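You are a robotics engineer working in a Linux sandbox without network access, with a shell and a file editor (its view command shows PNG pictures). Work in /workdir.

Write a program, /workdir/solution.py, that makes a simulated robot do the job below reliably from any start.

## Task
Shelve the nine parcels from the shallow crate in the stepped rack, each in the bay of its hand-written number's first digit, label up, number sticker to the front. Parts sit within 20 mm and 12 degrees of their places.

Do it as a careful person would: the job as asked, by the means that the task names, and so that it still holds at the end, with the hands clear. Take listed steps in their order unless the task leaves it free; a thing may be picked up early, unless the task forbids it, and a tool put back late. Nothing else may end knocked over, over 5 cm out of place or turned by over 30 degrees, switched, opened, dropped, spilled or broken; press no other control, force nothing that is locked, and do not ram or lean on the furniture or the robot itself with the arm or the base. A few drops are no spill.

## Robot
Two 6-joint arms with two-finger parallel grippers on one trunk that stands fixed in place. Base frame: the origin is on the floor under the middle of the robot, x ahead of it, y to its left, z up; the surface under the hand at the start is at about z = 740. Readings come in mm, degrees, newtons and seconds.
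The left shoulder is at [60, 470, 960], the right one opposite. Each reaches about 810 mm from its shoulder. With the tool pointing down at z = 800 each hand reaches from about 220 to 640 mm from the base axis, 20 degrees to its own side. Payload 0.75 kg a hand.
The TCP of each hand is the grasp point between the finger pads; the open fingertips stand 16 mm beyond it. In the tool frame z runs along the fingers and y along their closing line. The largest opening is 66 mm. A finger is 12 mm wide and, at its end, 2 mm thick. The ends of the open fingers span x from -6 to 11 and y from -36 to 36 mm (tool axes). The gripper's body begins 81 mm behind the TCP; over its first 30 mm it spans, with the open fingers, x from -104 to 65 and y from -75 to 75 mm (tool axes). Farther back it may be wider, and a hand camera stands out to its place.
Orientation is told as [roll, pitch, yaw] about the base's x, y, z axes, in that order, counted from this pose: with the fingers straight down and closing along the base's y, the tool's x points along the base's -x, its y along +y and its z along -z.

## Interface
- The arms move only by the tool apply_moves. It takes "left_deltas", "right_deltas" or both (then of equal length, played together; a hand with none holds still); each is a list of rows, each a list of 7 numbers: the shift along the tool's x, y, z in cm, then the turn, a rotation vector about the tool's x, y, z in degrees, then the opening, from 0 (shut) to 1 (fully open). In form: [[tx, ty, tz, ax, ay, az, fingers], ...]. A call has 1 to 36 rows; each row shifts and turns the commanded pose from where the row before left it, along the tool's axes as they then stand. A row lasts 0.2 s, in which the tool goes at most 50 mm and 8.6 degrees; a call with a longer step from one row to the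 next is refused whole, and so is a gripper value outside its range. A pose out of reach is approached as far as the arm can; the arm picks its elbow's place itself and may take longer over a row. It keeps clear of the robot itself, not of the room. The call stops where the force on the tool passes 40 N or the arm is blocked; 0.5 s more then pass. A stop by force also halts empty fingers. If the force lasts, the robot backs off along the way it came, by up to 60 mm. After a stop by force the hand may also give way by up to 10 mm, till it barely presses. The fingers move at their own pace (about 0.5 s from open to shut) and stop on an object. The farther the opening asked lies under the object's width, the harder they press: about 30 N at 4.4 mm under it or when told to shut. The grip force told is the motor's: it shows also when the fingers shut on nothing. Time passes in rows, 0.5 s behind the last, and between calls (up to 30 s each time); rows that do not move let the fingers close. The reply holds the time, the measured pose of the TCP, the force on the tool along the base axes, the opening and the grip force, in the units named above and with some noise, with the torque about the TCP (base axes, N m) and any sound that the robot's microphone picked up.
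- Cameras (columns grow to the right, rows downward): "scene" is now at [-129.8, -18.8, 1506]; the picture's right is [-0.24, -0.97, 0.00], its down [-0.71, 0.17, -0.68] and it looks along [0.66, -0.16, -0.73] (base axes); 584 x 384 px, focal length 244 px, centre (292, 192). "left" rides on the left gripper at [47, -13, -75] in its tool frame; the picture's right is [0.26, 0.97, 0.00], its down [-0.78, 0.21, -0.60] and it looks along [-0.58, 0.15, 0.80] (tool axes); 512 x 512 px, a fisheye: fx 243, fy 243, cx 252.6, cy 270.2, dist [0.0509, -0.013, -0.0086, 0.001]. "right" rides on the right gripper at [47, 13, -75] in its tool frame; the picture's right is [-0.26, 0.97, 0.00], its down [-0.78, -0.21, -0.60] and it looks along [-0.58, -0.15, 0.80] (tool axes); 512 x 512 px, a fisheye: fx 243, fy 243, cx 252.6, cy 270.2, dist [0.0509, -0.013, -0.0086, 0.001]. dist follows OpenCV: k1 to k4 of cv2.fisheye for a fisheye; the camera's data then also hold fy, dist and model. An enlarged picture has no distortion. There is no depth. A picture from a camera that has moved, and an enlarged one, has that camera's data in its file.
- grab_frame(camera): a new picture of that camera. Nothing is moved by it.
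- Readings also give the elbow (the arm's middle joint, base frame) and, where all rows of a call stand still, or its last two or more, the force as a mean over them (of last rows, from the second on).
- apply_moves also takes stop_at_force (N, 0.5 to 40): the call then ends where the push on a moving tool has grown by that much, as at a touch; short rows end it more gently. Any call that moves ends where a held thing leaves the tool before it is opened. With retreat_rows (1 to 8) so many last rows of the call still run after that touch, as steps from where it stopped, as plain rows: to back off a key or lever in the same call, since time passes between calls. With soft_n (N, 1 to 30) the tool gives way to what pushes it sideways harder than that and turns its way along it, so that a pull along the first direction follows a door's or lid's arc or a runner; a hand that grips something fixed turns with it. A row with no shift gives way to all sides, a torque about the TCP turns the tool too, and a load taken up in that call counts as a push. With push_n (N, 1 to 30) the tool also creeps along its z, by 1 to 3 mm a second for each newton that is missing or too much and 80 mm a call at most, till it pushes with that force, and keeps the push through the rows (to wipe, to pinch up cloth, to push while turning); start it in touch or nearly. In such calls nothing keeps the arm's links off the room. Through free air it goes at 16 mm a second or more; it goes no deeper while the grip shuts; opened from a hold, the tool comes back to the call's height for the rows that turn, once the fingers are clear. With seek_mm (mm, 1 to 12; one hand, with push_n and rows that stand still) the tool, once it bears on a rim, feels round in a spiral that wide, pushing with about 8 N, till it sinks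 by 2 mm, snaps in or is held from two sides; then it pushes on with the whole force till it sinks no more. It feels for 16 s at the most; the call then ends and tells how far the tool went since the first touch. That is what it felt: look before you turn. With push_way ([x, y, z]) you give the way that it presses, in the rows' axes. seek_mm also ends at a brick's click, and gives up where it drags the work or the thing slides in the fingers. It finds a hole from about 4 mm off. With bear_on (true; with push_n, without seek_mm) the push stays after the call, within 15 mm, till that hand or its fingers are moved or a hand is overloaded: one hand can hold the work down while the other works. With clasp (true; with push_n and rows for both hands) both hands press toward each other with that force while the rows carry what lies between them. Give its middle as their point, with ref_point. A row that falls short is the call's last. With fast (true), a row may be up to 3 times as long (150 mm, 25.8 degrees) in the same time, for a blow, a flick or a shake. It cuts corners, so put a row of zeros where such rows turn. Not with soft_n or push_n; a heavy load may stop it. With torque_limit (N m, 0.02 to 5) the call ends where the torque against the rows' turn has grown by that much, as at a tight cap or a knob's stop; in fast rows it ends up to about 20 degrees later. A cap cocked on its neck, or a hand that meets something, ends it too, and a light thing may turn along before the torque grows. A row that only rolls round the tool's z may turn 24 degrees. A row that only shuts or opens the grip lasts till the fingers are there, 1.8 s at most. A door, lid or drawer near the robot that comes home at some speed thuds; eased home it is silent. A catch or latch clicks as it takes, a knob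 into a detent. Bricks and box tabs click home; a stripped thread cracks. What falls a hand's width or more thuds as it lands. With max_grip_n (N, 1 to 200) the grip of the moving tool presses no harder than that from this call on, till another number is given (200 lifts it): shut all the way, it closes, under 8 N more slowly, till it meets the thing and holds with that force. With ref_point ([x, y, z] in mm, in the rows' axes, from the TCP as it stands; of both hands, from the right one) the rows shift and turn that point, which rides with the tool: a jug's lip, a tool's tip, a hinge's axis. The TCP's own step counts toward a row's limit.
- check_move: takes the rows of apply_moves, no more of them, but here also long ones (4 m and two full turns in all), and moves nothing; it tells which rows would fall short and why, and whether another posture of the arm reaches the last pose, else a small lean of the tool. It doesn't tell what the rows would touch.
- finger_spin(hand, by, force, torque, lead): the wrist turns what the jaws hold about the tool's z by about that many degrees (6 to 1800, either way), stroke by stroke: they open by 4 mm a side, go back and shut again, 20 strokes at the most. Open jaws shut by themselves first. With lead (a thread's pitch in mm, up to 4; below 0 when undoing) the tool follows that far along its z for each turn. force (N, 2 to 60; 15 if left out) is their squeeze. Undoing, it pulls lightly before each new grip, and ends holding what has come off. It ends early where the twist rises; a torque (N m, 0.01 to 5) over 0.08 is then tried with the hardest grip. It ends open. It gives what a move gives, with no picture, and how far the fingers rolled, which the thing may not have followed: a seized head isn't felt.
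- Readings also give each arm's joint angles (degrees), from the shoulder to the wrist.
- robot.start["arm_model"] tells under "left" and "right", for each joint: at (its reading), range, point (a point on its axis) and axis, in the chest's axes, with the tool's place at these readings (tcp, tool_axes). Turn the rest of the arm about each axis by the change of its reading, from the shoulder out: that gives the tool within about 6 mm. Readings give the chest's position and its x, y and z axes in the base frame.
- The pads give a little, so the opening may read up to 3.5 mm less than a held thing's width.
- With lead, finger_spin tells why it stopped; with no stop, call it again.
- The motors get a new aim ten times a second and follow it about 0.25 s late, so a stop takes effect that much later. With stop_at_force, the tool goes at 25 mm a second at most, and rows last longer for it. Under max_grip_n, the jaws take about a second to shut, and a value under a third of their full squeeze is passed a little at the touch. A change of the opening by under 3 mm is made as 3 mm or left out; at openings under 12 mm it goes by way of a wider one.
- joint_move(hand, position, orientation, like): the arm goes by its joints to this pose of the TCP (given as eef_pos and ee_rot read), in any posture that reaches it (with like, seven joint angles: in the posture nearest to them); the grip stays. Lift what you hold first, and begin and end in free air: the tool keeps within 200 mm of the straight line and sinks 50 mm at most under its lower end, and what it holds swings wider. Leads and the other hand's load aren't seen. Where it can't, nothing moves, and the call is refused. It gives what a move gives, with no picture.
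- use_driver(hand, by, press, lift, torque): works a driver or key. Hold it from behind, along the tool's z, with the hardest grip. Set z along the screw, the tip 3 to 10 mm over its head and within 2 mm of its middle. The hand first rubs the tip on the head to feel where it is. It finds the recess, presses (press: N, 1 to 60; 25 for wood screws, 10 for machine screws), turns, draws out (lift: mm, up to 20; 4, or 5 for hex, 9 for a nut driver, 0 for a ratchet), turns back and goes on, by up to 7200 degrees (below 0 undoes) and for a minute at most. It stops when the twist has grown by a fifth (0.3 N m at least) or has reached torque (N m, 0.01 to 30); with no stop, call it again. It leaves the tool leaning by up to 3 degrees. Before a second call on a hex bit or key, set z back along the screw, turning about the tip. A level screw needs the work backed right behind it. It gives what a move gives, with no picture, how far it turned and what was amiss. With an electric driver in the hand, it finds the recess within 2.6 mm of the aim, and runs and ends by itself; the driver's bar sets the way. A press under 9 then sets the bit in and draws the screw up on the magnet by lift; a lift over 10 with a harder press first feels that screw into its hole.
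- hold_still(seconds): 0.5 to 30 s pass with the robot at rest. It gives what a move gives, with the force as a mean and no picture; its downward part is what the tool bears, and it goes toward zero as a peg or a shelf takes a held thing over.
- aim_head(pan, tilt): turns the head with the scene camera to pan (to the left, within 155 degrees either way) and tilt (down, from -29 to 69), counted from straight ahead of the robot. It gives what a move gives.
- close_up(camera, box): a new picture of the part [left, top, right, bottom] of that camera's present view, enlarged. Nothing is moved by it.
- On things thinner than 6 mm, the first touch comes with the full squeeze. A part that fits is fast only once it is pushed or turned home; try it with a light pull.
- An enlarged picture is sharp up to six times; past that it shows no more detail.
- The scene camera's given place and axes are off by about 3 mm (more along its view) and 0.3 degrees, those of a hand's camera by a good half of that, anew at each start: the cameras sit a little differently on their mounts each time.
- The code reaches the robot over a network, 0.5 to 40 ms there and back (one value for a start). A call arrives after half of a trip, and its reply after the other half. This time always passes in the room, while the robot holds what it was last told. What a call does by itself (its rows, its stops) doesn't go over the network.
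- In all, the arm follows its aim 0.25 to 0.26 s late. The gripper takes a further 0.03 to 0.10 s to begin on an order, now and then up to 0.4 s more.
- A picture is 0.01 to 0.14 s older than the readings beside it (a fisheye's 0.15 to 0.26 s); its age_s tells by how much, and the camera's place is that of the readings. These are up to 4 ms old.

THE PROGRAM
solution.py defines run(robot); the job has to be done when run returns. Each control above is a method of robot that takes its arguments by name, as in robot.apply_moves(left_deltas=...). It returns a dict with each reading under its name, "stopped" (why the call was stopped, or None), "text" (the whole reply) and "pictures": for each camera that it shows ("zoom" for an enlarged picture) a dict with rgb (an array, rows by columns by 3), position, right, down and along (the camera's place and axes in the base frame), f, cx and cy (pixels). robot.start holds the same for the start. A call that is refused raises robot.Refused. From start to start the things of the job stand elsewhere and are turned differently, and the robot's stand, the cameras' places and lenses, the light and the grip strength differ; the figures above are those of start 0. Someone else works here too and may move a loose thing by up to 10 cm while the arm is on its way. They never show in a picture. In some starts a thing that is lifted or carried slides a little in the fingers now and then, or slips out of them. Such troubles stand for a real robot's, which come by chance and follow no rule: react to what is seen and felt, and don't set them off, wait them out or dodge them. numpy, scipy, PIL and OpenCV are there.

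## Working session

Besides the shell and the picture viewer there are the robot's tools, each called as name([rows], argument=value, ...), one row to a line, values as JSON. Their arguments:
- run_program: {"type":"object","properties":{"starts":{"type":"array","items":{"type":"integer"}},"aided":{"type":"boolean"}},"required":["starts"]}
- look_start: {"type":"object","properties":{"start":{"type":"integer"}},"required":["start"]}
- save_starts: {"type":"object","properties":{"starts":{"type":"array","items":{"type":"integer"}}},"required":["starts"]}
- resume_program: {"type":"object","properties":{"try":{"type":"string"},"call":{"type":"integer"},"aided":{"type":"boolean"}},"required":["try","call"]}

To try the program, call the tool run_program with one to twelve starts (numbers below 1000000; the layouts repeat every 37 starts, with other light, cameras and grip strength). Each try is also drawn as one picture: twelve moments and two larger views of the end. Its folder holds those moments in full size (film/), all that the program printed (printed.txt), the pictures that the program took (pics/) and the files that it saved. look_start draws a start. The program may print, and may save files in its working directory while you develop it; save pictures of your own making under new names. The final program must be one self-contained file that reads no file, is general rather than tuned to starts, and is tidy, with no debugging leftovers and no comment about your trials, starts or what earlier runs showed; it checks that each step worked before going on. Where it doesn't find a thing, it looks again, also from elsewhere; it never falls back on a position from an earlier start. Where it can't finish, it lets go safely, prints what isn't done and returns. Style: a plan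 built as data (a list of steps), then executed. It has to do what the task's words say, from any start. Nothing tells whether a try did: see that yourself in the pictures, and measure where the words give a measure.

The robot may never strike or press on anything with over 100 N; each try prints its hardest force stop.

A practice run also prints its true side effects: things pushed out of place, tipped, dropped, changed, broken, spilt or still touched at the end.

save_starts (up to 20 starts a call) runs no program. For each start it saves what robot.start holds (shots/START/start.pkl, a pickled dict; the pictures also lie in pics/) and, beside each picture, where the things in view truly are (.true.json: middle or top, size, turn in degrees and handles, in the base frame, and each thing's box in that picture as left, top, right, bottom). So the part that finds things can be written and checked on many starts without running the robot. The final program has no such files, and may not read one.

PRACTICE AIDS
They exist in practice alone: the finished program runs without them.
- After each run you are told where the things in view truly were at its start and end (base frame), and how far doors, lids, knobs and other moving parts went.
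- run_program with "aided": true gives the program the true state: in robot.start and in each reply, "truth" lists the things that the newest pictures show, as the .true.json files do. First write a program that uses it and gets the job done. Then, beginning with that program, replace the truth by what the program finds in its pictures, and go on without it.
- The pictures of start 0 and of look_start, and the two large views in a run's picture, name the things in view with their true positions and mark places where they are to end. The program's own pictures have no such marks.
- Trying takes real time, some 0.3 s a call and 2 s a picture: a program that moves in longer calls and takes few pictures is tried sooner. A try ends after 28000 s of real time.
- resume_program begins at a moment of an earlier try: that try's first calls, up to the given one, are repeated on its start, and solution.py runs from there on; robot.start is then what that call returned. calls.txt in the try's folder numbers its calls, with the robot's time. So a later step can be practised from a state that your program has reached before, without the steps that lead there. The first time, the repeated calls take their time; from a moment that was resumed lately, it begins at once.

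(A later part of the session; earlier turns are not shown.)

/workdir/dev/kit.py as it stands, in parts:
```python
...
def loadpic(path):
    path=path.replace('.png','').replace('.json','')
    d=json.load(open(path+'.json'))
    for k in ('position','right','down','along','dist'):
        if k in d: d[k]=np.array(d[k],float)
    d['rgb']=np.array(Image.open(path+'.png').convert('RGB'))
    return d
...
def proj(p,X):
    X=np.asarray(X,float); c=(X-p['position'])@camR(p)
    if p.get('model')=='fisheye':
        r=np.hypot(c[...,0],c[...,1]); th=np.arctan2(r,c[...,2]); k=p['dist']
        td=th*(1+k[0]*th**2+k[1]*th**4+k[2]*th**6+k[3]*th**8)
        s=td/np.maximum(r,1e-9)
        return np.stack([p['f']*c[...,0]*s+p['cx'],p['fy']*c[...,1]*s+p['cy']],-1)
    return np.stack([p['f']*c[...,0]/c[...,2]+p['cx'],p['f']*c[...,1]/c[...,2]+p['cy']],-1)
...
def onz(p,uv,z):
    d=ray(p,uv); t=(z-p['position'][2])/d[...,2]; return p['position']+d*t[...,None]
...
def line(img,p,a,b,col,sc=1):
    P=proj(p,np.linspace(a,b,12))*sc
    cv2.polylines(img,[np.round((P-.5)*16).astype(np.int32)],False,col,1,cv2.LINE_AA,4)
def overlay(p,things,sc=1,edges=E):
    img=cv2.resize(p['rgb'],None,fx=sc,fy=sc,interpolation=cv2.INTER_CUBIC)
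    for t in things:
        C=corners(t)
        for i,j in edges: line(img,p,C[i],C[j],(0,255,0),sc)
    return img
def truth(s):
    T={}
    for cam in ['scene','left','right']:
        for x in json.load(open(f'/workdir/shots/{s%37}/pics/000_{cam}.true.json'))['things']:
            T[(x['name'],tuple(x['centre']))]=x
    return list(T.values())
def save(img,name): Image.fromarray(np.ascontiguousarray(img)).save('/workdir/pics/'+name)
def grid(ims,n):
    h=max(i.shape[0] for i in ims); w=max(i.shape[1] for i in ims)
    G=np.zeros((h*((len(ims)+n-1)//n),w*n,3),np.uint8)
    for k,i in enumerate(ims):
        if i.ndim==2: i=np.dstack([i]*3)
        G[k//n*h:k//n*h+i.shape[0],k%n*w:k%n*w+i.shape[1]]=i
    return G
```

View /workdir/pics/m1.png

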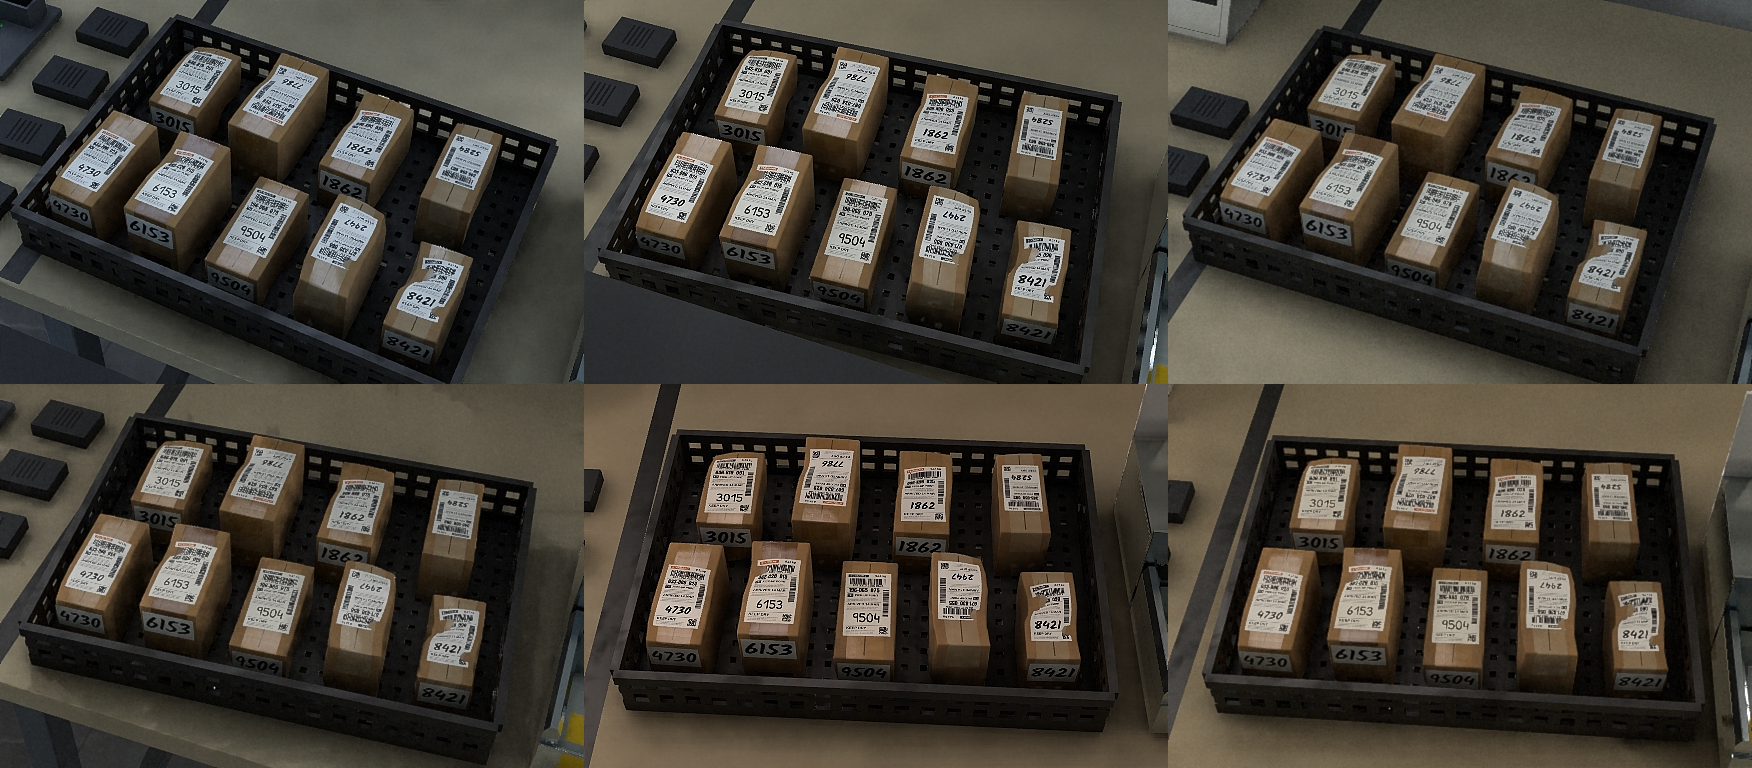

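View /workdir/pics/m2.png

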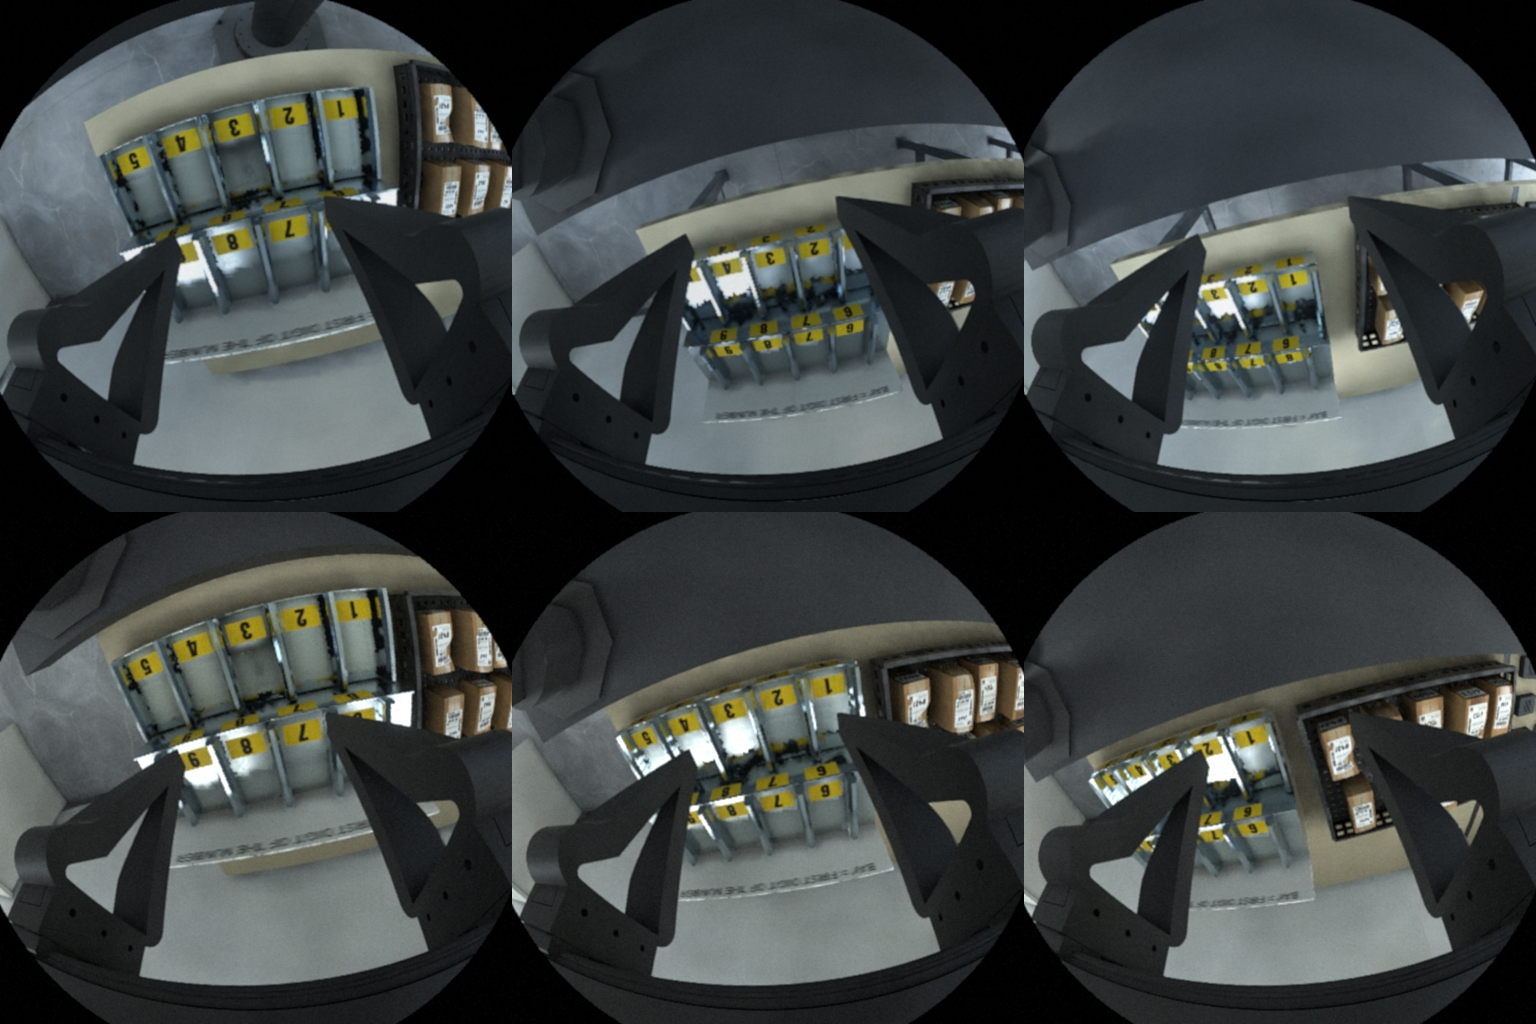

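```bash
cd /workdir/dev; cat > rack0.py <<'EOF'
from kit import *
def yel(rgb):
    f=rgb.astype(np.float32)+4; return (np.minimum(f[...,0],f[...,1])-f[...,2])/np.maximum(f[...,0],f[...,1])
obs={}
ims=[]
for s in [0,3,5,18,23,29,41,1000]:
    p=loadpic(sorted(glob.glob(f'../runs/007_start{s}/pics/*_zoom.png'))[3])
    k=np.array([t for t in truth(s) if 'rack' in t['name']][0]['centre']); k[2]=0
    m=(cv2.GaussianBlur(yel(p['rgb']),(0,0),.7)>.5).astype(np.uint8)
    cs,_=cv2.findContours(m,cv2.RETR_EXTERNAL,cv2.CHAIN_APPROX_NONE)
    img=overlay(p,[t for t in truth(s) if 'rack' in t['name']],2)
    ims.append(img)
    out=[]
    for c in cs:
        if cv2.contourArea(c)<300: continue
        M=cv2.moments(cv2.convexHull(c)); uv=np.array([M['m10'],M['m01']])/M['m00']+.5
        out.append((onz(p,uv,770)-k)[:2].round(0).tolist()+(onz(p,uv,830)-k)[:2].round(0).tolist())
    if s in(0,23,29): print(s,k,sorted(out))
save(ims[4],'m1.png')
EOF
python3 rack0.py
```

```text
0 [ 366. -425.    0.] [[-140.0, -152.0, -171.0, -109.0], [-140.0, -76.0, -170.0, -39.0], [-139.0, 0.0, -170.0, 31.0], [-139.0, 76.0, -170.0, 101.0], [-103.0, -166.0, -137.0, -122.0], [-103.0, -87.0, -137.0, -49.0], [-102.0, -9.0, -136.0, 23.0], [-102.0, 58.0, -136.0, 84.0], [-102.0, 83.0, -136.0, 107.0], [-99.0, 143.0, -133.0, 162.0], [47.0, -162.0, 2.0, -118.0], [48.0, -78.0, 2.0, -41.0], [49.0, 5.0, 3.0, 35.0], [49.0, 89.0, 3.0, 112.0], [92.0, -178.0, 42.0, -133.0], [93.0, -91.0, 43.0, -53.0], [93.0, -4.0, 44.0, 26.0], [94.0, 83.0, 44.0, 106.0]]
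23 [ 515. -225.    0.] [[-132.0, -152.0, -174.0, -124.0], [-132.0, -77.0, -174.0, -54.0], [-131.0, -1.0, -173.0, 16.0], [-131.0, 75.0, -173.0, 86.0], [-130.0, 150.0, -173.0, 154.0], [-93.0, -172.0, -138.0, -142.0], [-93.0, -96.0, -138.0, -72.0], [-93.0, -68.0, -138.0, -46.0], [-92.0, -19.0, -138.0, -1.0], [-92.0, 9.0, -137.0, 24.0], [-92.0, 73.0, -137.0, 84.0], [-91.0, 150.0, -137.0, 154.0], [70.0, -146.0, 12.0, -117.0], [70.0, -62.0, 12.0, -41.0], [71.0, 21.0, 12.0, 36.0], [71.0, 105.0, 12.0, 112.0], [118.0, -81.0, 56.0, -58.0], [118.0, -52.0, 55.0, -31.0], [118.0, 18.0, 55.0, 33.0], [118.0, 103.0, 56.0, 111.0]]
29 [ 366. -225.    0.] [[-139.0, 76.0, -169.0, 85.0], [-104.0, -171.0, -136.0, -142.0], [-104.0, -96.0, -136.0, -72.0], [-104.0, -68.0, -137.0, -47.0], [-104.0, -18.0, -136.0, -1.0], [-103.0, 10.0, -136.0, 24.0], [-103.0, 74.0, -135.0, 84.0], [-102.0, 150.0, -135.0, 154.0], [45.0, -142.0, -0.0, -115.0], [47.0, 23.0, 2.0, 37.0], [47.0, 106.0, 2.0, 113.0], [90.0, 19.0, 42.0, 34.0], [91.0, -48.0, 43.0, -28.0], [91.0, 104.0, 42.0, 111.0]]
```

View /workdir/pics/m1.png

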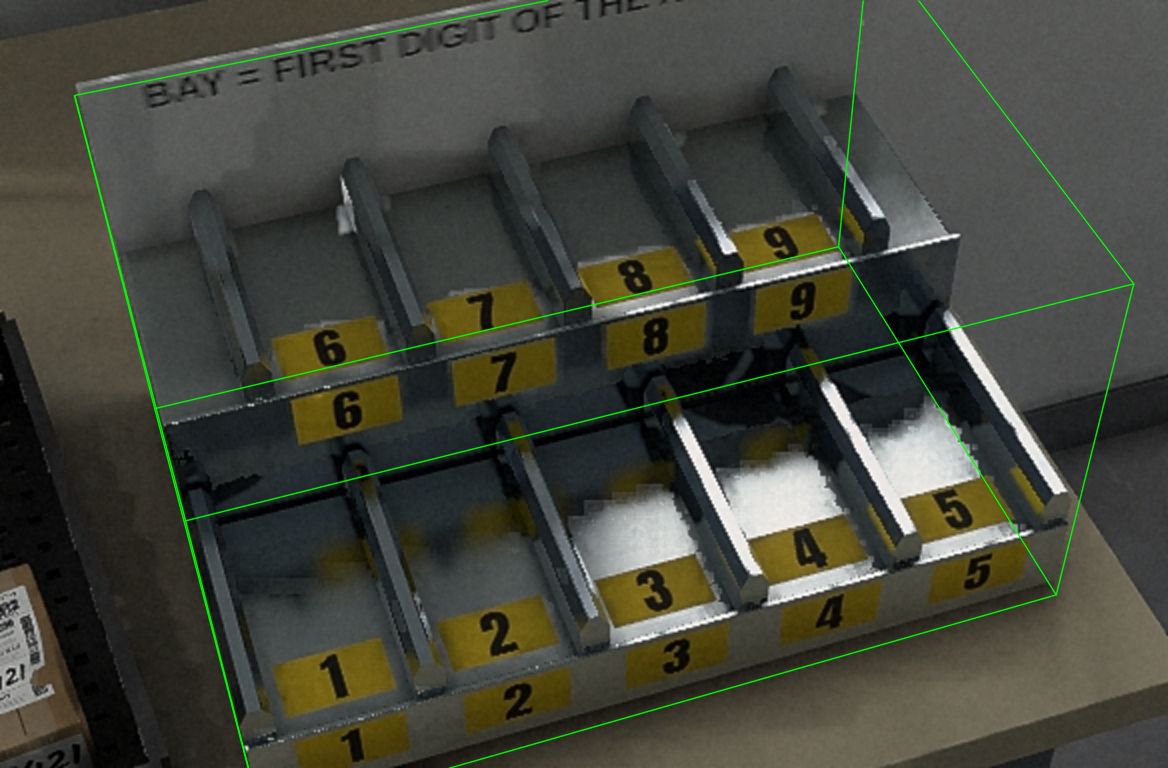

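```bash
cd /workdir/dev; cat > rack1.py <<'EOF'
from kit import *
from scipy.optimize import least_squares
from scipy.ndimage import map_coordinates
def yel(rgb):
    f=rgb.astype(np.float32)+6; return cv2.GaussianBlur((np.minimum(f[...,0],f[...,1])-f[...,2])/np.maximum(f[...,0],f[...,1]),(0,0),.8)
names='pitch w lx0 lx1 lz ux0 ux1 uz lfx lf0 lf1 ufx uf0 uf1 wf'.split()
g0=np.array([76.5,56,-125,-91,780,10,44,845,-135.5,748,774,0,815,841,56.])
def plates(g):
    p,w,lx0,lx1,lz,ux0,ux1,uz,lfx,lf0,lf1,ufx,uf0,uf1,wf=g; P=[]
    for i in range(9):
        y=(2-i)*p if i<5 else (6.5-i)*p
        a,b,z,fx,f0,f1=(lx0,lx1,lz,lfx,lf0,lf1) if i<5 else (ux0,ux1,uz,ufx,uf0,uf1)
        P.append([[a,y+w/2,z],[a,y-w/2,z],[b,y-w/2,z],[b,y+w/2,z]])
        P.append([[fx,y+wf/2,f0],[fx,y-wf/2,f0],[fx,y-wf/2,f1],[fx,y+wf/2,f1]])
    return np.array(P)
ts=np.linspace(.15,.85,5)
def samples(g):
    P=plates(g); Q=np.roll(P,-1,1)
    X=P[:,:,None]+(Q-P)[:,:,None]*ts[None,None,:,None]
    T=np.broadcast_to((Q-P)[:,:,None],X.shape); C=np.broadcast_to(P.mean(1)[:,None,None],X.shape)
    return X.reshape(-1,3),T.reshape(-1,3),C.reshape(-1,3)
def adj(p,d):
    q=dict(p); R=Rot.from_rotvec(np.radians(d[3:])).as_matrix()
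    q['position']=p['position']+d[:3]
    for k in('right','down','along'): q[k]=R@p[k]
    return q
def match(p,Y,g,k,rng):
    X,T,C=samples(g); u=proj(p,X+k); t=proj(p,X+k+T*.01)-u; n=np.stack([-t[:,1],t[:,0]],1); n/=np.linalg.norm(n,axis=1,keepdims=True)
    n*=np.sign(((u-proj(p,C+k))*n).sum(1))[:,None]
    s=np.arange(-rng-2,rng+2.1,.5); pts=u[:,None]+n[:,None]*s[None,:,None]
    v=map_coordinates(Y,[pts[...,1]-.5,pts[...,0]-.5],order=1,cval=np.nan)
    gr=np.nan_to_num(v[:,:-8]-v[:,8:]); j=gr.argmax(1); 
    w=np.clip(gr-gr.max(1,keepdims=True)*.6,0,None)*(abs(np.arange(gr.shape[1])-j[:,None])<7); off=(w*s[4:-4]).sum(1)/(w.sum(1)+1e-9)
    ok=(gr.max(1)>.35)&(np.abs(off)<rng-1)
    return np.where(ok)[0],(u+n*off[:,None])[ok],n[ok]
if __name__=='__main__':
    V=[]
    for s in [0,3,5,18,23,29,41,1000]:
        p=loadpic(sorted(glob.glob(f'../runs/007_start{s}/pics/*_zoom.png'))[3])
        k=np.array([t for t in truth(s) if 'rack' in t['name']][0]['centre']); k[2]=0
        V.append([p,yel(p['rgb']),k,np.array([3,3,3,.3,.3,.3])])
    for f in sorted(glob.glob('../runs/005_start0/pics/0[0-3]*_zoom.png')):
        p=loadpic(f); V.append([p,yel(p['rgb']),np.array([366,-425,0.]),np.array([10,10,10,4,4,4])])
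    g=g0.copy(); D=np.zeros((len(V),6))
    for it,rng in enumerate([14,14,10,10,8,6,5,4,4]):
        M=[match(adj(v[0],D[i]),v[1],g,v[2],rng*(2 if i>7 and it<4 else 1)) for i,v in enumerate(V)]
        def res(x):
            X=samples(x[:15])[0]; d=x[15:].reshape(-1,6); r=[(x[:15]-g0)/20]
            for i,v in enumerate(V):
                idx,u,n=M[i]; e=((proj(adj(v[0],d[i]),X[idx]+v[2])-u)*n).sum(1); c=rng/6
                r+=[np.sign(e)*np.sqrt(np.log1p((e/c)**2))*c,d[i]/v[3]*2]
            return np.concatenate(r)
        x=least_squares(res,np.r_[g,D.ravel()],max_nfev=8).x; g=x[:15]; D=x[15:].reshape(-1,6)
    print(dict(zip(names,g.round(1).tolist()))); np.set_printoptions(suppress=True); print(D.round(1)); print([len(m[0]) for m in M])
    pickle.dump((g,[adj(v[0],D[i]) for i,v in enumerate(V)],[v[2] for v in V]),open('rackfit.pkl','wb'))
    ims=[]
    for i in (0,4,9,12,15,16):
        p=adj(V[i][0],D[i]); img=p['rgb'].copy()
        for P in plates(g):
            for a in range(4): line(img,p,P[a]+V[i][2],P[a-1]+V[i][2],(255,0,0))
        ims.append(img)
    save(grid(ims,3),'m1.png')
EOF
python3 rack1.py
```

```text
{'pitch': 76.2, 'w': 50.3, 'lx0': -120.6, 'lx1': -90.4, 'lz': 778.4, 'ux0': 17.1, 'ux1': 47.4, 'uz': 844.2, 'lfx': -136.1, 'lf0': 750.9, 'lf1': 781.6, 'ufx': 2.2, 'uf0': 815.4, 'uf1': 846.7, 'wf': 50.9}
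[[ 1.4 -0.5 -2.3 -0.   0.1  0.3]
 [ 0.7 -0.6 -0.7 -0.2  0.1  0.2]
 [ 0.3 -0.2 -2.4  0.2  0.1 -0.3]
 [-1.4  0.8  0.6  0.   0.1 -0.1]
 [ 2.8  1.   5.5 -0.1 -1.   0.2]
 [-0.   0.6  0.   0.  -0.1  0.1]
 [ 0.1 -2.2 -3.8  0.1  0.4  0. ]
 [-3.4  3.3  3.3  0.1 -0.  -0. ]
 [-1.3 -4.  -1.2 -2.   0.3  2. ]
 [-1.8 -3.4 -0.6 -1.4  1.2  2.1]
 [-2.1 -1.1  0.2 -0.5  1.8  2.1]
 [-0.5 -0.6  0.4 -1.   1.8  2. ]
 [-0.4 -4.2  0.3 -1.3  1.2  2. ]
 [-0.7 -4.6 -0.8 -1.7  0.8  2.5]
 [-1.1 -3.1 -0.3 -1.3  1.3  2.6]
 [ 1.8 -4.5  0.9 -1.3  1.3  2.3]
 [-2.   1.  -1.7 -1.6  1.3  2.3]]
[288, 342, 310, 342, 117, 284, 268, 286, 202, 234, 139, 63, 74, 151, 140, 198, 181]
```

View /workdir/pics/m1.png

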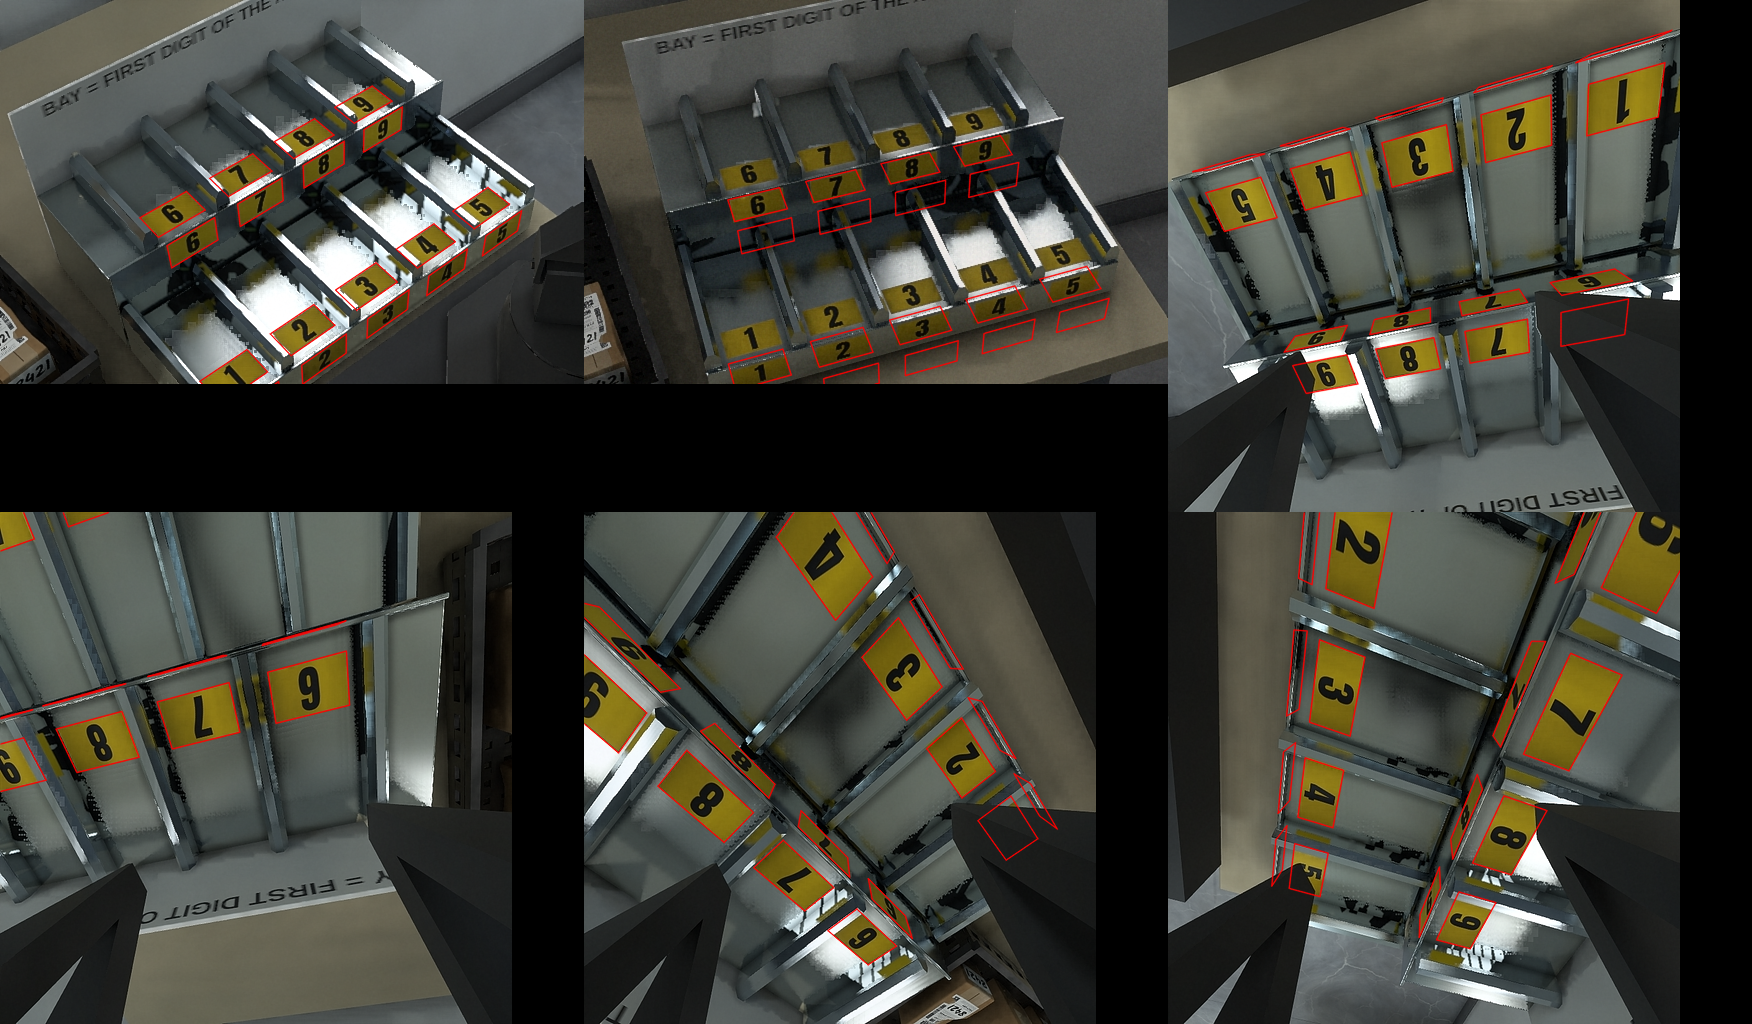

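```bash
cd /workdir/dev; sed -i 's/^g0=.*/g0=np.array([76,50,-120.6,-90.4,778.4,17,47,844,-135.5,751,781,2,815,846,50.])/; s/enumerate(\[14,14,10,10,8,6,5,4,4\])/enumerate([10,10,8,8,6,5,4,3,3])/' rack1.py; python3 rack1.py | head -1; cat > rack2.py <<'EOF'
from kit import *
g,P,K=pickle.load(open('rackfit.pkl','rb'))
def model():
    L=[]
    for (x0,x1,z,n) in((-133,2,g[4],6),(5,132,g[7],5)):
        for j in range(n):
            y=(j-(n-1)/2)*76
            for dy,dz in((0,28),(6,20),(-6,20),(6,0),(-6,0)): L.append(([x0,y+dy,z+dz],[x1,y+dy,z+dz]))
        L.append(([x0-2,-197,z+6],[x0-2,197,z+6])); L.append(([x1,-197,z],[x1,197,z]))
    L.append(([135,-197,945],[135,197,945]))
    return np.array(L,float)
ims=[]
for i in (3,12,14,16):
    p=P[i]; img=cv2.resize(p['rgb'],None,fx=1.6,fy=1.6,interpolation=cv2.INTER_CUBIC)
    for a,b in model():
        for q in proj(p,np.linspace(a,b,14)+K[i])*1.6: cv2.circle(img,tuple(np.round(q-.5).astype(int)),1,(255,0,0),-1)
    ims.append(img)
save(grid(ims,2),'m1.png')
EOF
python3 rack2.py
```

```text
{'pitch': 76.2, 'w': 50.3, 'lx0': -118.8, 'lx1': -88.7, 'lz': 780.5, 'ux0': 18.6, 'ux1': 48.8, 'uz': 846.6, 'lfx': -134.3, 'lf0': 753.1, 'lf1': 783.7, 'ufx': 3.7, 'uf0': 817.8, 'uf1': 848.9, 'wf': 50.8}
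```

View /workdir/pics/m1.png

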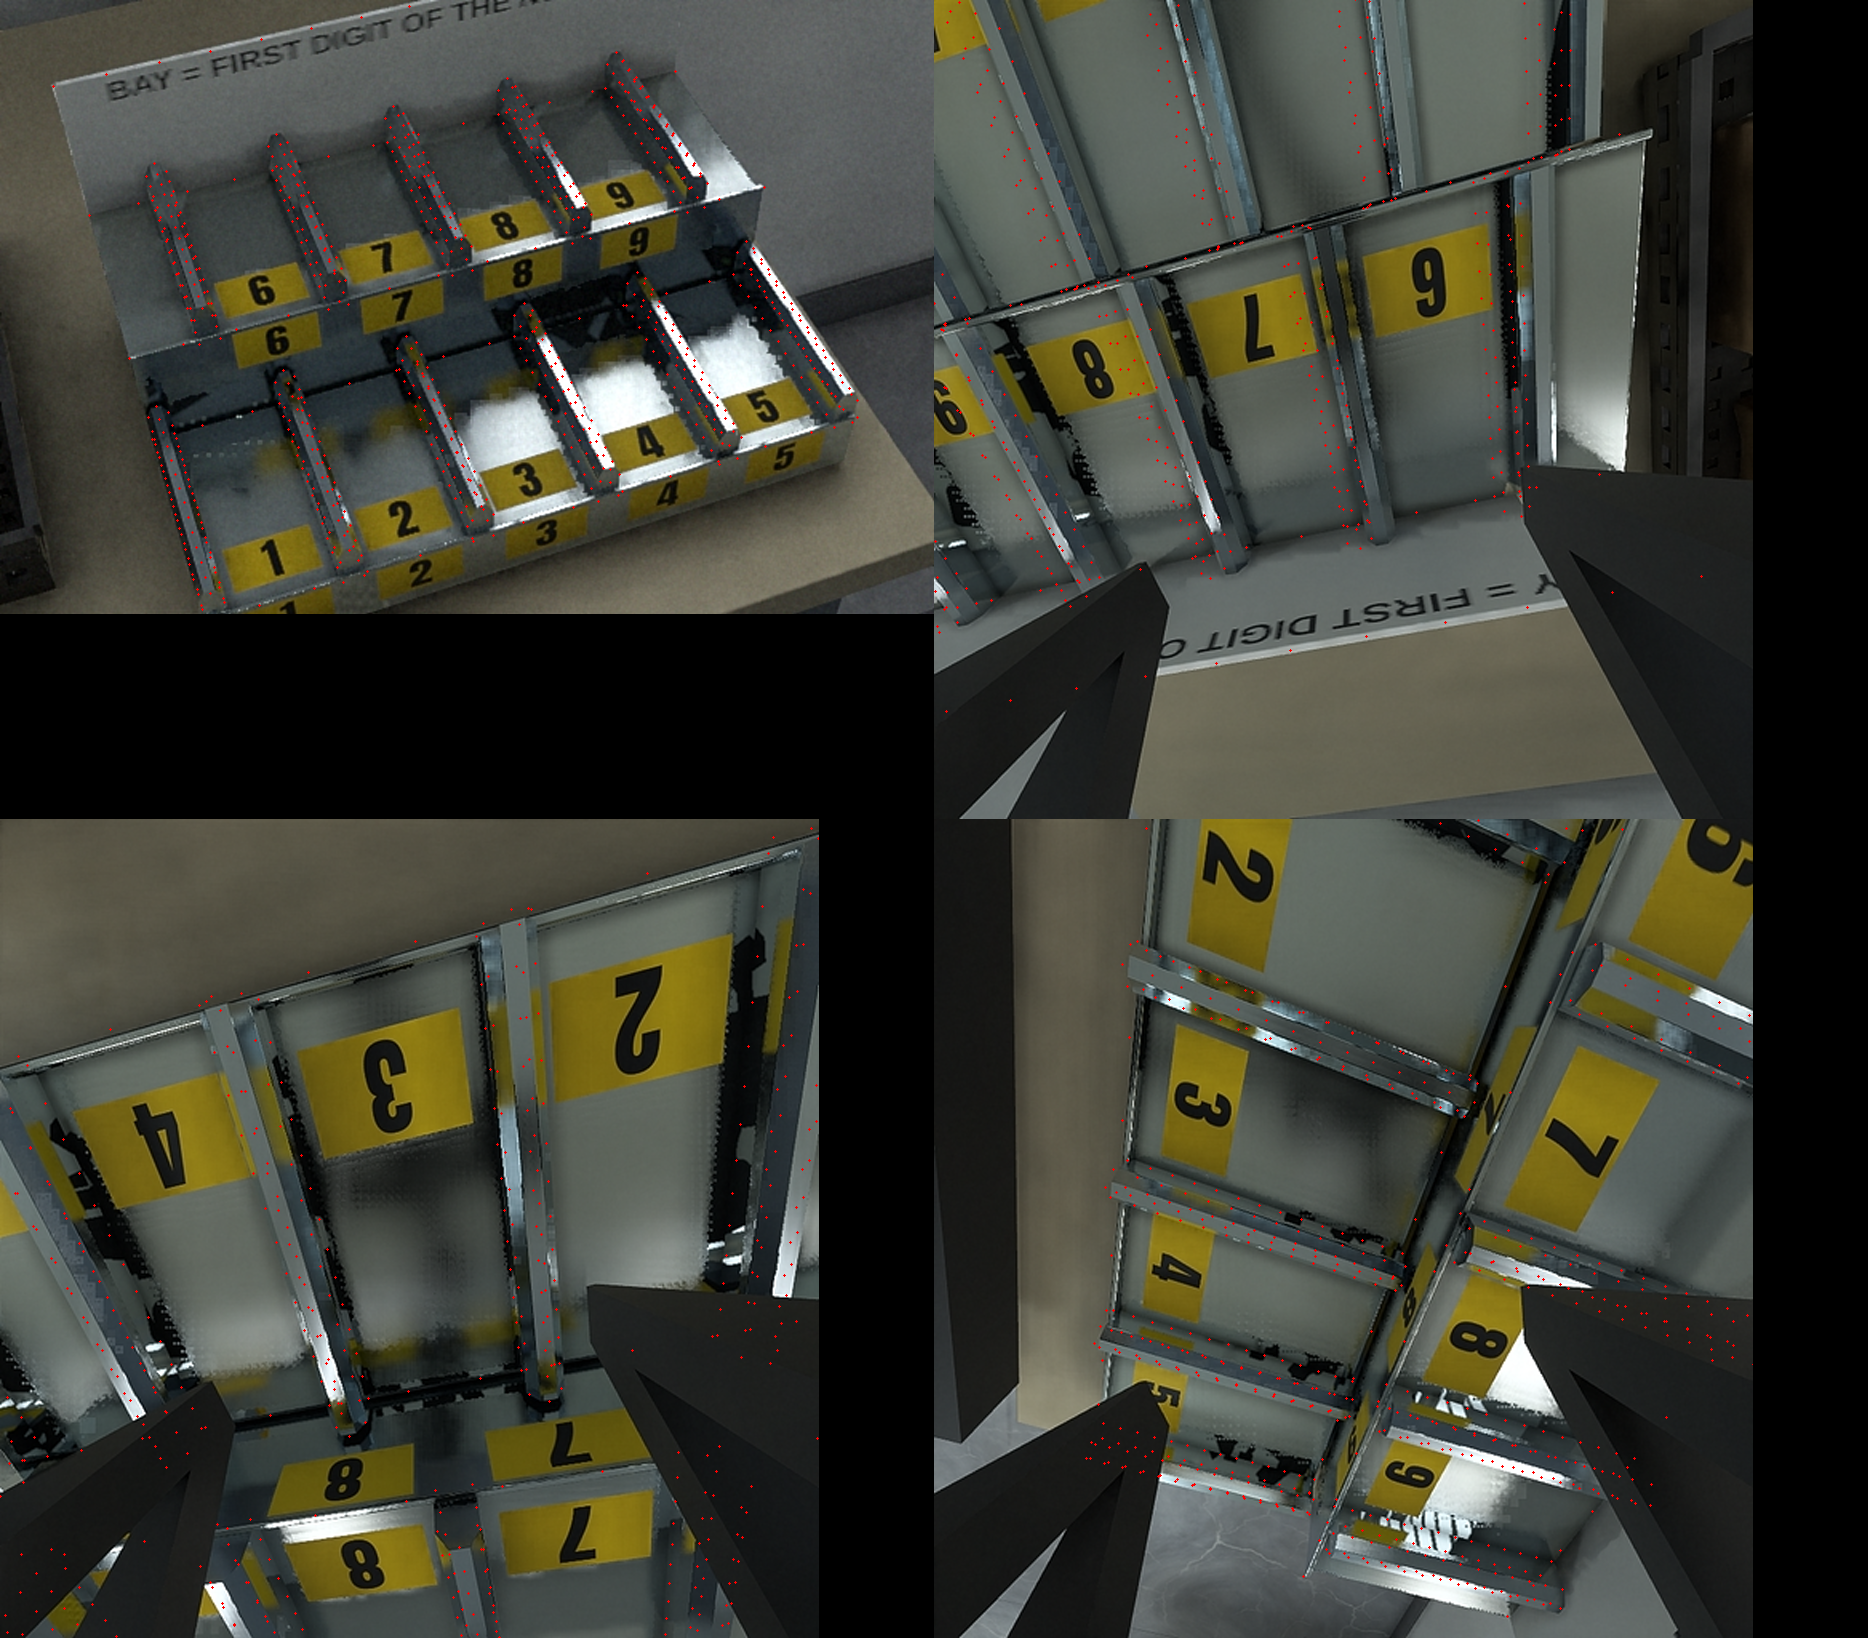

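```bash
cd /workdir; cat > dev/mv2.py <<'EOF'
import numpy as np, pickle
from scipy.spatial.transform import Rotation as Rot
R0=np.diag([-1.,1.,-1.])
def rpy2R(r): return Rot.from_euler('xyz',r,degrees=True).as_matrix()@R0
def R2rpy(R): return Rot.from_matrix(R@R0).as_euler('xyz',degrees=True)
def ori(head,pitch): return rpy2R([0,-pitch,head])
LOG=[]
class Arm:
    def __init__(s,robot,side):
        s.robot=robot; s.side=side; s.r=robot.start; s.g=1.0
    def meas(s): return np.array(s.r[s.side+'_eef_pos']),rpy2R(s.r[s.side+'_ee_rot'])
    def rows(s,p,R,step=30,astep=7):
        p0,Rc=s.meas(); p=np.array(p,float); w=Rot.from_matrix(Rc.T@R).as_rotvec()
        n=int(max(1,np.ceil(np.linalg.norm(p-p0)/step),np.ceil(np.degrees(np.linalg.norm(w))/astep)))
        rows=[]
        for i in range(n):
            rows.append(list(Rc.T@(p-p0)/n/10)+list(np.degrees(w)/n)+[s.g]); Rc=Rc@Rot.from_rotvec(w/n).as_matrix()
        return rows
    def go(s,p,R,hold=0,step=30,quiet=True,**k):
        rows=s.rows(p,R,step)+[[0]*6+[s.g]]*hold
        for i in range(0,len(rows),36):
            s.r=s.robot.apply_moves(**{s.side+'_deltas':rows[i:i+36]},**k)
        if not quiet: s.rep(np.round(p,1))
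        return s.r
    def rep(s,t):
        r=s.r; d=s.side
        print(t,r['clock'],'got',r[d+'_eef_pos'],r[d+'_ee_rot'],'F',r[d+'_force'],r[d+'_finger_gap'],r[d+'_grip_force'],r['stopped'])
    def snap(s,tag,box=None):
        r=s.robot.close_up(camera=s.side,box=box) if box else s.robot.grab_frame(camera=s.side)
        LOG.append(dict(tag=tag,side=s.side,pic=list(r['pictures'].values())[0],r={k:v for k,v in s.r.items() if k not in('pictures','text')},r2={k:v for k,v in r.items() if k not in('pictures','text')}))
EOF
cat dev/mv2.py > solution.py; cat >> solution.py <<'EOF'
def run(robot):
    A=Arm(robot,'right'); L=Arm(robot,'left')
    T=robot.start['truth']
    k=np.array([t for t in T if 'rack' in t['name']][0]['centre'])
    L.go([280,600,1100],ori(0,0))
    rng=np.random.default_rng(1)
    A.go([k[0]-60,k[1],1050],ori(0,10))
    for i in range(36):
        while True:
            p=np.array([k[0]+rng.uniform(-120,10),k[1]+rng.uniform(-150,190),rng.uniform(930,1010)]); R=ori(rng.uniform(-25,25),rng.uniform(0,30))
            d=np.linalg.norm(p-200*R[:,2]-[60,-470,960])
            if 200<d<580: break
        A.go(p,R,hold=1); A.snap('rack')
        if i%6==0:
            for d in ([0,8,0],[0,-8,0],[8,0,0],[-8,0,0]):
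                A.go(p+d,R,hold=1); A.snap('small')
    A.go([280,-500,1050],ori(0,0))
    for t in T:
        if t['name']!='small parcel': continue
        c=np.array(t['centre']); h=(t['yaw']+90+90)%180-90
        a=L if c[1]>0 else A; sh=[60,470 if a is L else -470,960]
        for pitch in range(0,50,5):
            R=ori(h,pitch); p=np.array([c[0]-10,c[1],t['foot_top_z'][1]+60])
            if np.linalg.norm(p-200*R[:,2]-sh)<580: break
        a.go([a.meas()[0][0],a.meas()[0][1],950],a.meas()[1]); a.go([p[0],p[1],950],R); a.go(p,R,hold=1); a.snap(('parcel',t,pitch)); 
        a.go([p[0],p[1],950],R); a.go([300,sh[1]*.7,980],ori(0,10))
    A.go([100,-100,980],ori(0,0)); A.g=0.6
    A.go([100,-100,900],ori(0,0),hold=2,quiet=False)
    A.go([100,-100,780],ori(0,0),stop_at_force=12,quiet=False); print(A.r['text'][-600:])
    pickle.dump((LOG,T,robot.start['arm_model']),open('log.pkl','wb'))
EOF
```

```text
(no output)
```

run_program(starts=[1,7,12], aided=true)

```text
start 1: the program ran to its end; ended at 183 s after 180 calls; force stops 0; side effects: none; picture: runs/008_start1/film.png
truly, at the start (base frame, mm): small parcel middle [534.0, 16.0, 776.0], turned -90.0 degrees; small parcel middle [393.0, -21.0, 784.0], turned 93.0 degrees; small parcel middle [528.0, 204.0, 774.0], turned -88.0 degrees; small parcel middle [386.0, 220.0, 780.0], turned -90.0 degrees; small parcel middle [537.0, -78.0, 778.0], turned 93.0 degrees; small parcel middle [388.0, 140.0, 786.0], turned -88.0 degrees; small parcel middle [531.0, 110.0, 782.0], turned 90.0 degrees; small parcel middle [395.0, -102.0, 775.0], turned -87.0 degrees; small parcel middle [391.0, 59.0, 773.0], turned -88.0 degrees; stepped parcel rack middle [415.0, -375.0, 842.0], turned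 -90.0 degrees; shallow parcel crate middle [462.0, 61.0, 769.0], turned -88.0 degrees; battery cover middle [280.0, 395.0, 748.0], turned -3.0 degrees
truly, at the end (base frame, mm): small parcel middle [534.0, 16.0, 776.0], turned -90.0 degrees; small parcel middle [393.0, -21.0, 784.0], turned 93.0 degrees; small parcel middle [528.0, 204.0, 774.0], turned -88.0 degrees; small parcel middle [386.0, 220.0, 780.0], turned -90.0 degrees; small parcel middle [537.0, -78.0, 778.0], turned 93.0 degrees; small parcel middle [388.0, 140.0, 786.0], turned -88.0 degrees; small parcel middle [531.0, 110.0, 782.0], turned 90.0 degrees; small parcel middle [395.0, -102.0, 775.0], turned -87.0 degrees; small parcel middle [391.0, 59.0, 773.0], turned -88.0 degrees; battery cover middle [280.0, 395.0, 748.0], turned -3.0 degrees; battery cover middle [370.0, 395.0, 748.0], turned 3.0 degrees; battery cover middle [460.0, 395.0, 748.0], turned 1.0 degrees; handheld scanner middle [331.0, 500.0, 751.0], turned -93.0 degrees; battery cover middle [550.0, 395.0, 748.0], turned -1.0 degrees; handheld scanner middle [331.0, 598.0, 751.0], turned -89.0 degrees; shallow parcel crate middle [462.0, 61.0, 769.0], turned -88.0 degrees
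[ 100 -100  900] 180.7 got [98.7, -95.7, 905.1] [0.4, 0.1, 0.0] F [0.1, 1.8, 2.9] 39.9 0.1 None
[ 100 -100  780] 183.4 got [98.8, -96.5, 853.8] [0.4, 0.1, 0.0] F [0.1, 2.3, 2.9] 39.9 0.1 None
f_pos: [98.8, -96.5, 853.8]
right_ee_rot: [0.4, 0.1, 0.0]
right_force: [0.1, 2.3, 2.9]
right_moment: [-0.2, -0.04, 0.03]
right_finger_gap: 39.9
right_grip_force: 0.1
right_joint angles: [84.0, 15.0, 0.0, 112.1, 0.2, 52.5, 83.9]
right_elbow: [74.2, -336.0, 1234.2]
right hand out of reach, approached as far as the arm can: row 3 (row 3: the arm would meet the robot's body; short by 24.0 mm and 0.0 degrees)
right joints allow a turn about the tool's z of: [90.0, -260.0]
chest position: [-0.1, -0.0, 959.9]
chest axes: [[1.0, 0.0, 0.0], [0.0, 1.0, 0.0], [0.0, 0.0, 1.0]]
head pan, tilt: [-8.3, 53.7]

start 7: the program ran to its end; ended at 179 s after 180 calls; force stops 0; side effects: none; picture: runs/008_start7/film.png
truly, at the start (base frame, mm): small parcel middle [500.0, 87.0, 776.0], turned -90.0 degrees; small parcel middle [359.0, 50.0, 784.0], turned 93.0 degrees; small parcel middle [496.0, 275.0, 774.0], turned -89.0 degrees; small parcel middle [353.0, 291.0, 780.0], turned -90.0 degrees; small parcel middle [503.0, -7.0, 778.0], turned 93.0 degrees; small parcel middle [355.0, 211.0, 786.0], turned -89.0 degrees; small parcel middle [498.0, 181.0, 782.0], turned 90.0 degrees; small parcel middle [361.0, -31.0, 775.0], turned -87.0 degrees; small parcel middle [357.0, 130.0, 773.0], turned -89.0 degrees; stepped parcel rack middle [416.0, -325.0, 842.0], turned -90.0 degrees; shallow parcel crate middle [428.0, 132.0, 769.0], turned -89.0 degrees; battery cover middle [280.0, 445.0, 748.0], turned -3.0 degrees; battery cover middle [370.0, 445.0, 748.0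], turned 3.0 degrees
truly, at the end (base frame, mm): small parcel middle [500.0, 87.0, 776.0], turned -90.0 degrees; small parcel middle [359.0, 50.0, 784.0], turned 93.0 degrees; small parcel middle [496.0, 275.0, 774.0], turned -89.0 degrees; small parcel middle [353.0, 291.0, 780.0], turned -90.0 degrees; small parcel middle [503.0, -7.0, 778.0], turned 93.0 degrees; small parcel middle [355.0, 211.0, 786.0], turned -89.0 degrees; small parcel middle [498.0, 181.0, 782.0], turned 90.0 degrees; small parcel middle [361.0, -31.0, 775.0], turned -87.0 degrees; small parcel middle [357.0, 130.0, 773.0], turned -89.0 degrees; battery cover middle [280.0, 445.0, 748.0], turned -3.0 degrees; battery cover middle [370.0, 445.0, 748.0], turned 3.0 degrees; battery cover middle [460.0, 445.0, 748.0], turned 1.0 degrees; shallow parcel crate middle [428.0, 132.0, 769.0], turned -89.0 degrees; handheld scanner middle [331.0, 550.0, 751.0], turned -93.0 degrees; battery cover middle [550.0, 445.0, 748.0], turned -1.0 degrees; handheld scanner middle [331.0, 648.0, 751.0], turned -89.0 degrees
[ 100 -100  900] 176.4 got [98.2, -96.0, 903.9] [0.7, 0.1, 0.2] F [0.7, 1.1, 3.8] 40.0 0.0 None
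[ 100 -100  780] 179.1 got [97.9, -96.7, 855.3] [0.8, 0.1, 0.2] F [-0.8, -0.2, 10.9] 39.7 0.1 None
f_pos: [97.9, -96.7, 855.3]
right_ee_rot: [0.8, 0.1, 0.2]
right_force: [-0.8, -0.2, 10.9]
right_moment: [-0.2, 0.05, 0.08]
right_finger_gap: 39.7
right_grip_force: 0.1
right_joint angles: [84.1, 14.5, 0.0, 112.4, 0.3, 52.3, 83.6]
right_elbow: [73.8, -338.1, 1235.0]
right hand out of reach, approached as far as the arm can: row 3 (row 3: the arm would meet the robot's body; short by 24.0 mm and 0.0 degrees)
right joints allow a turn about the tool's z of: [90.0, -260.0]
chest position: [0.1, 0.1, 960.0]
chest axes: [[1.0, 0.0, 0.0], [0.0, 1.0, 0.0], [0.0, 0.0, 1.0]]
head pan, tilt: [10.5, 45.3]

start 12: the program ran to its end; ended at 186 s after 180 calls; force stops 0; side effects: none; picture: runs/008_start12/film.png
truly, at the start (base frame, mm): small parcel middle [555.0, 15.0, 776.0], turned -92.0 degrees; small parcel middle [412.0, -18.0, 784.0], turned 91.0 degrees; small parcel middle [555.0, 203.0, 774.0], turned -90.0 degrees; small parcel middle [413.0, 224.0, 780.0], turned -92.0 degrees; small parcel middle [554.0, -79.0, 778.0], turned 91.0 degrees; small parcel middle [413.0, 143.0, 786.0], turned -90.0 degrees; small parcel middle [555.0, 109.0, 782.0], turned 88.0 degrees; small parcel middle [412.0, -98.0, 775.0], turned -89.0 degrees; small parcel middle [413.0, 63.0, 773.0], turned -90.0 degrees; stepped parcel rack middle [466.0, -375.0, 842.0], turned -90.0 degrees; shallow parcel crate middle [484.0, 63.0, 769.0], turned -90.0 degrees; battery cover middle [330.0, 395.0, 748.0], turned -3.0 degrees; battery cover middle [420.0, 395.0, 748.0], turned 3.0 degrees; battery cover middle [510.0, 395.0, 748.0], turned 1.0 degrees
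truly, at the end (base frame, mm): small parcel middle [555.0, 15.0, 776.0], turned -92.0 degrees; small parcel middle [412.0, -18.0, 784.0], turned 91.0 degrees; small parcel middle [555.0, 203.0, 774.0], turned -90.0 degrees; small parcel middle [413.0, 224.0, 780.0], turned -92.0 degrees; small parcel middle [554.0, -79.0, 778.0], turned 91.0 degrees; small parcel middle [413.0, 143.0, 786.0], turned -90.0 degrees; small parcel middle [555.0, 109.0, 782.0], turned 88.0 degrees; small parcel middle [412.0, -98.0, 775.0], turned -89.0 degrees; small parcel middle [413.0, 63.0, 773.0], turned -90.0 degrees; battery cover middle [330.0, 395.0, 748.0], turned -3.0 degrees; battery cover middle [420.0, 395.0, 748.0], turned 3.0 degrees; handheld scanner middle [381.0, 500.0, 751.0], turned -93.0 degrees; battery cover middle [510.0, 395.0, 748.0], turned 1.0 degrees; handheld scanner middle [381.0, 598.0, 751.0], turned -89.0 degrees; battery cover middle [600.0, 395.0, 748.0], turned -1.0 degrees; shallow parcel crate middle [484.0, 63.0, 769.0], turned -90.0 degrees
[ 100 -100  900] 183.5 got [100.0, -96.8, 903.1] [0.4, -0.1, 0.0] F [0.6, 0.9, 3.8] 40.0 0.0 None
[ 100 -100  780] 186.2 got [100.0, -95.6, 852.4] [0.4, -0.1, 0.0] F [0.5, 1.3, 2.7] 40.0 0.0 None
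pos: [100.0, -95.6, 852.4]
right_ee_rot: [0.4, -0.1, 0.0]
right_force: [0.5, 1.3, 2.7]
right_moment: [-0.23, -0.05, 0.05]
right_finger_gap: 40.0
right_grip_force: 0.0
right_joint angles: [83.9, 15.2, 0.0, 112.0, 0.0, 52.3, 83.8]
right_elbow: [75.0, -334.0, 1234.1]
right hand out of reach, approached as far as the arm can: row 3 (row 3: the arm would meet the robot's body; short by 23.0 mm and 0.0 degrees)
right joints allow a turn about the tool's z of: [90.0, -260.0]
chest position: [0.0, -0.1, 960.0]
chest axes: [[1.0, 0.0, 0.0], [0.0, 1.0, 0.0], [0.0, 0.0, 1.0]]
head pan, tilt: [-9.0, 60.0]
```

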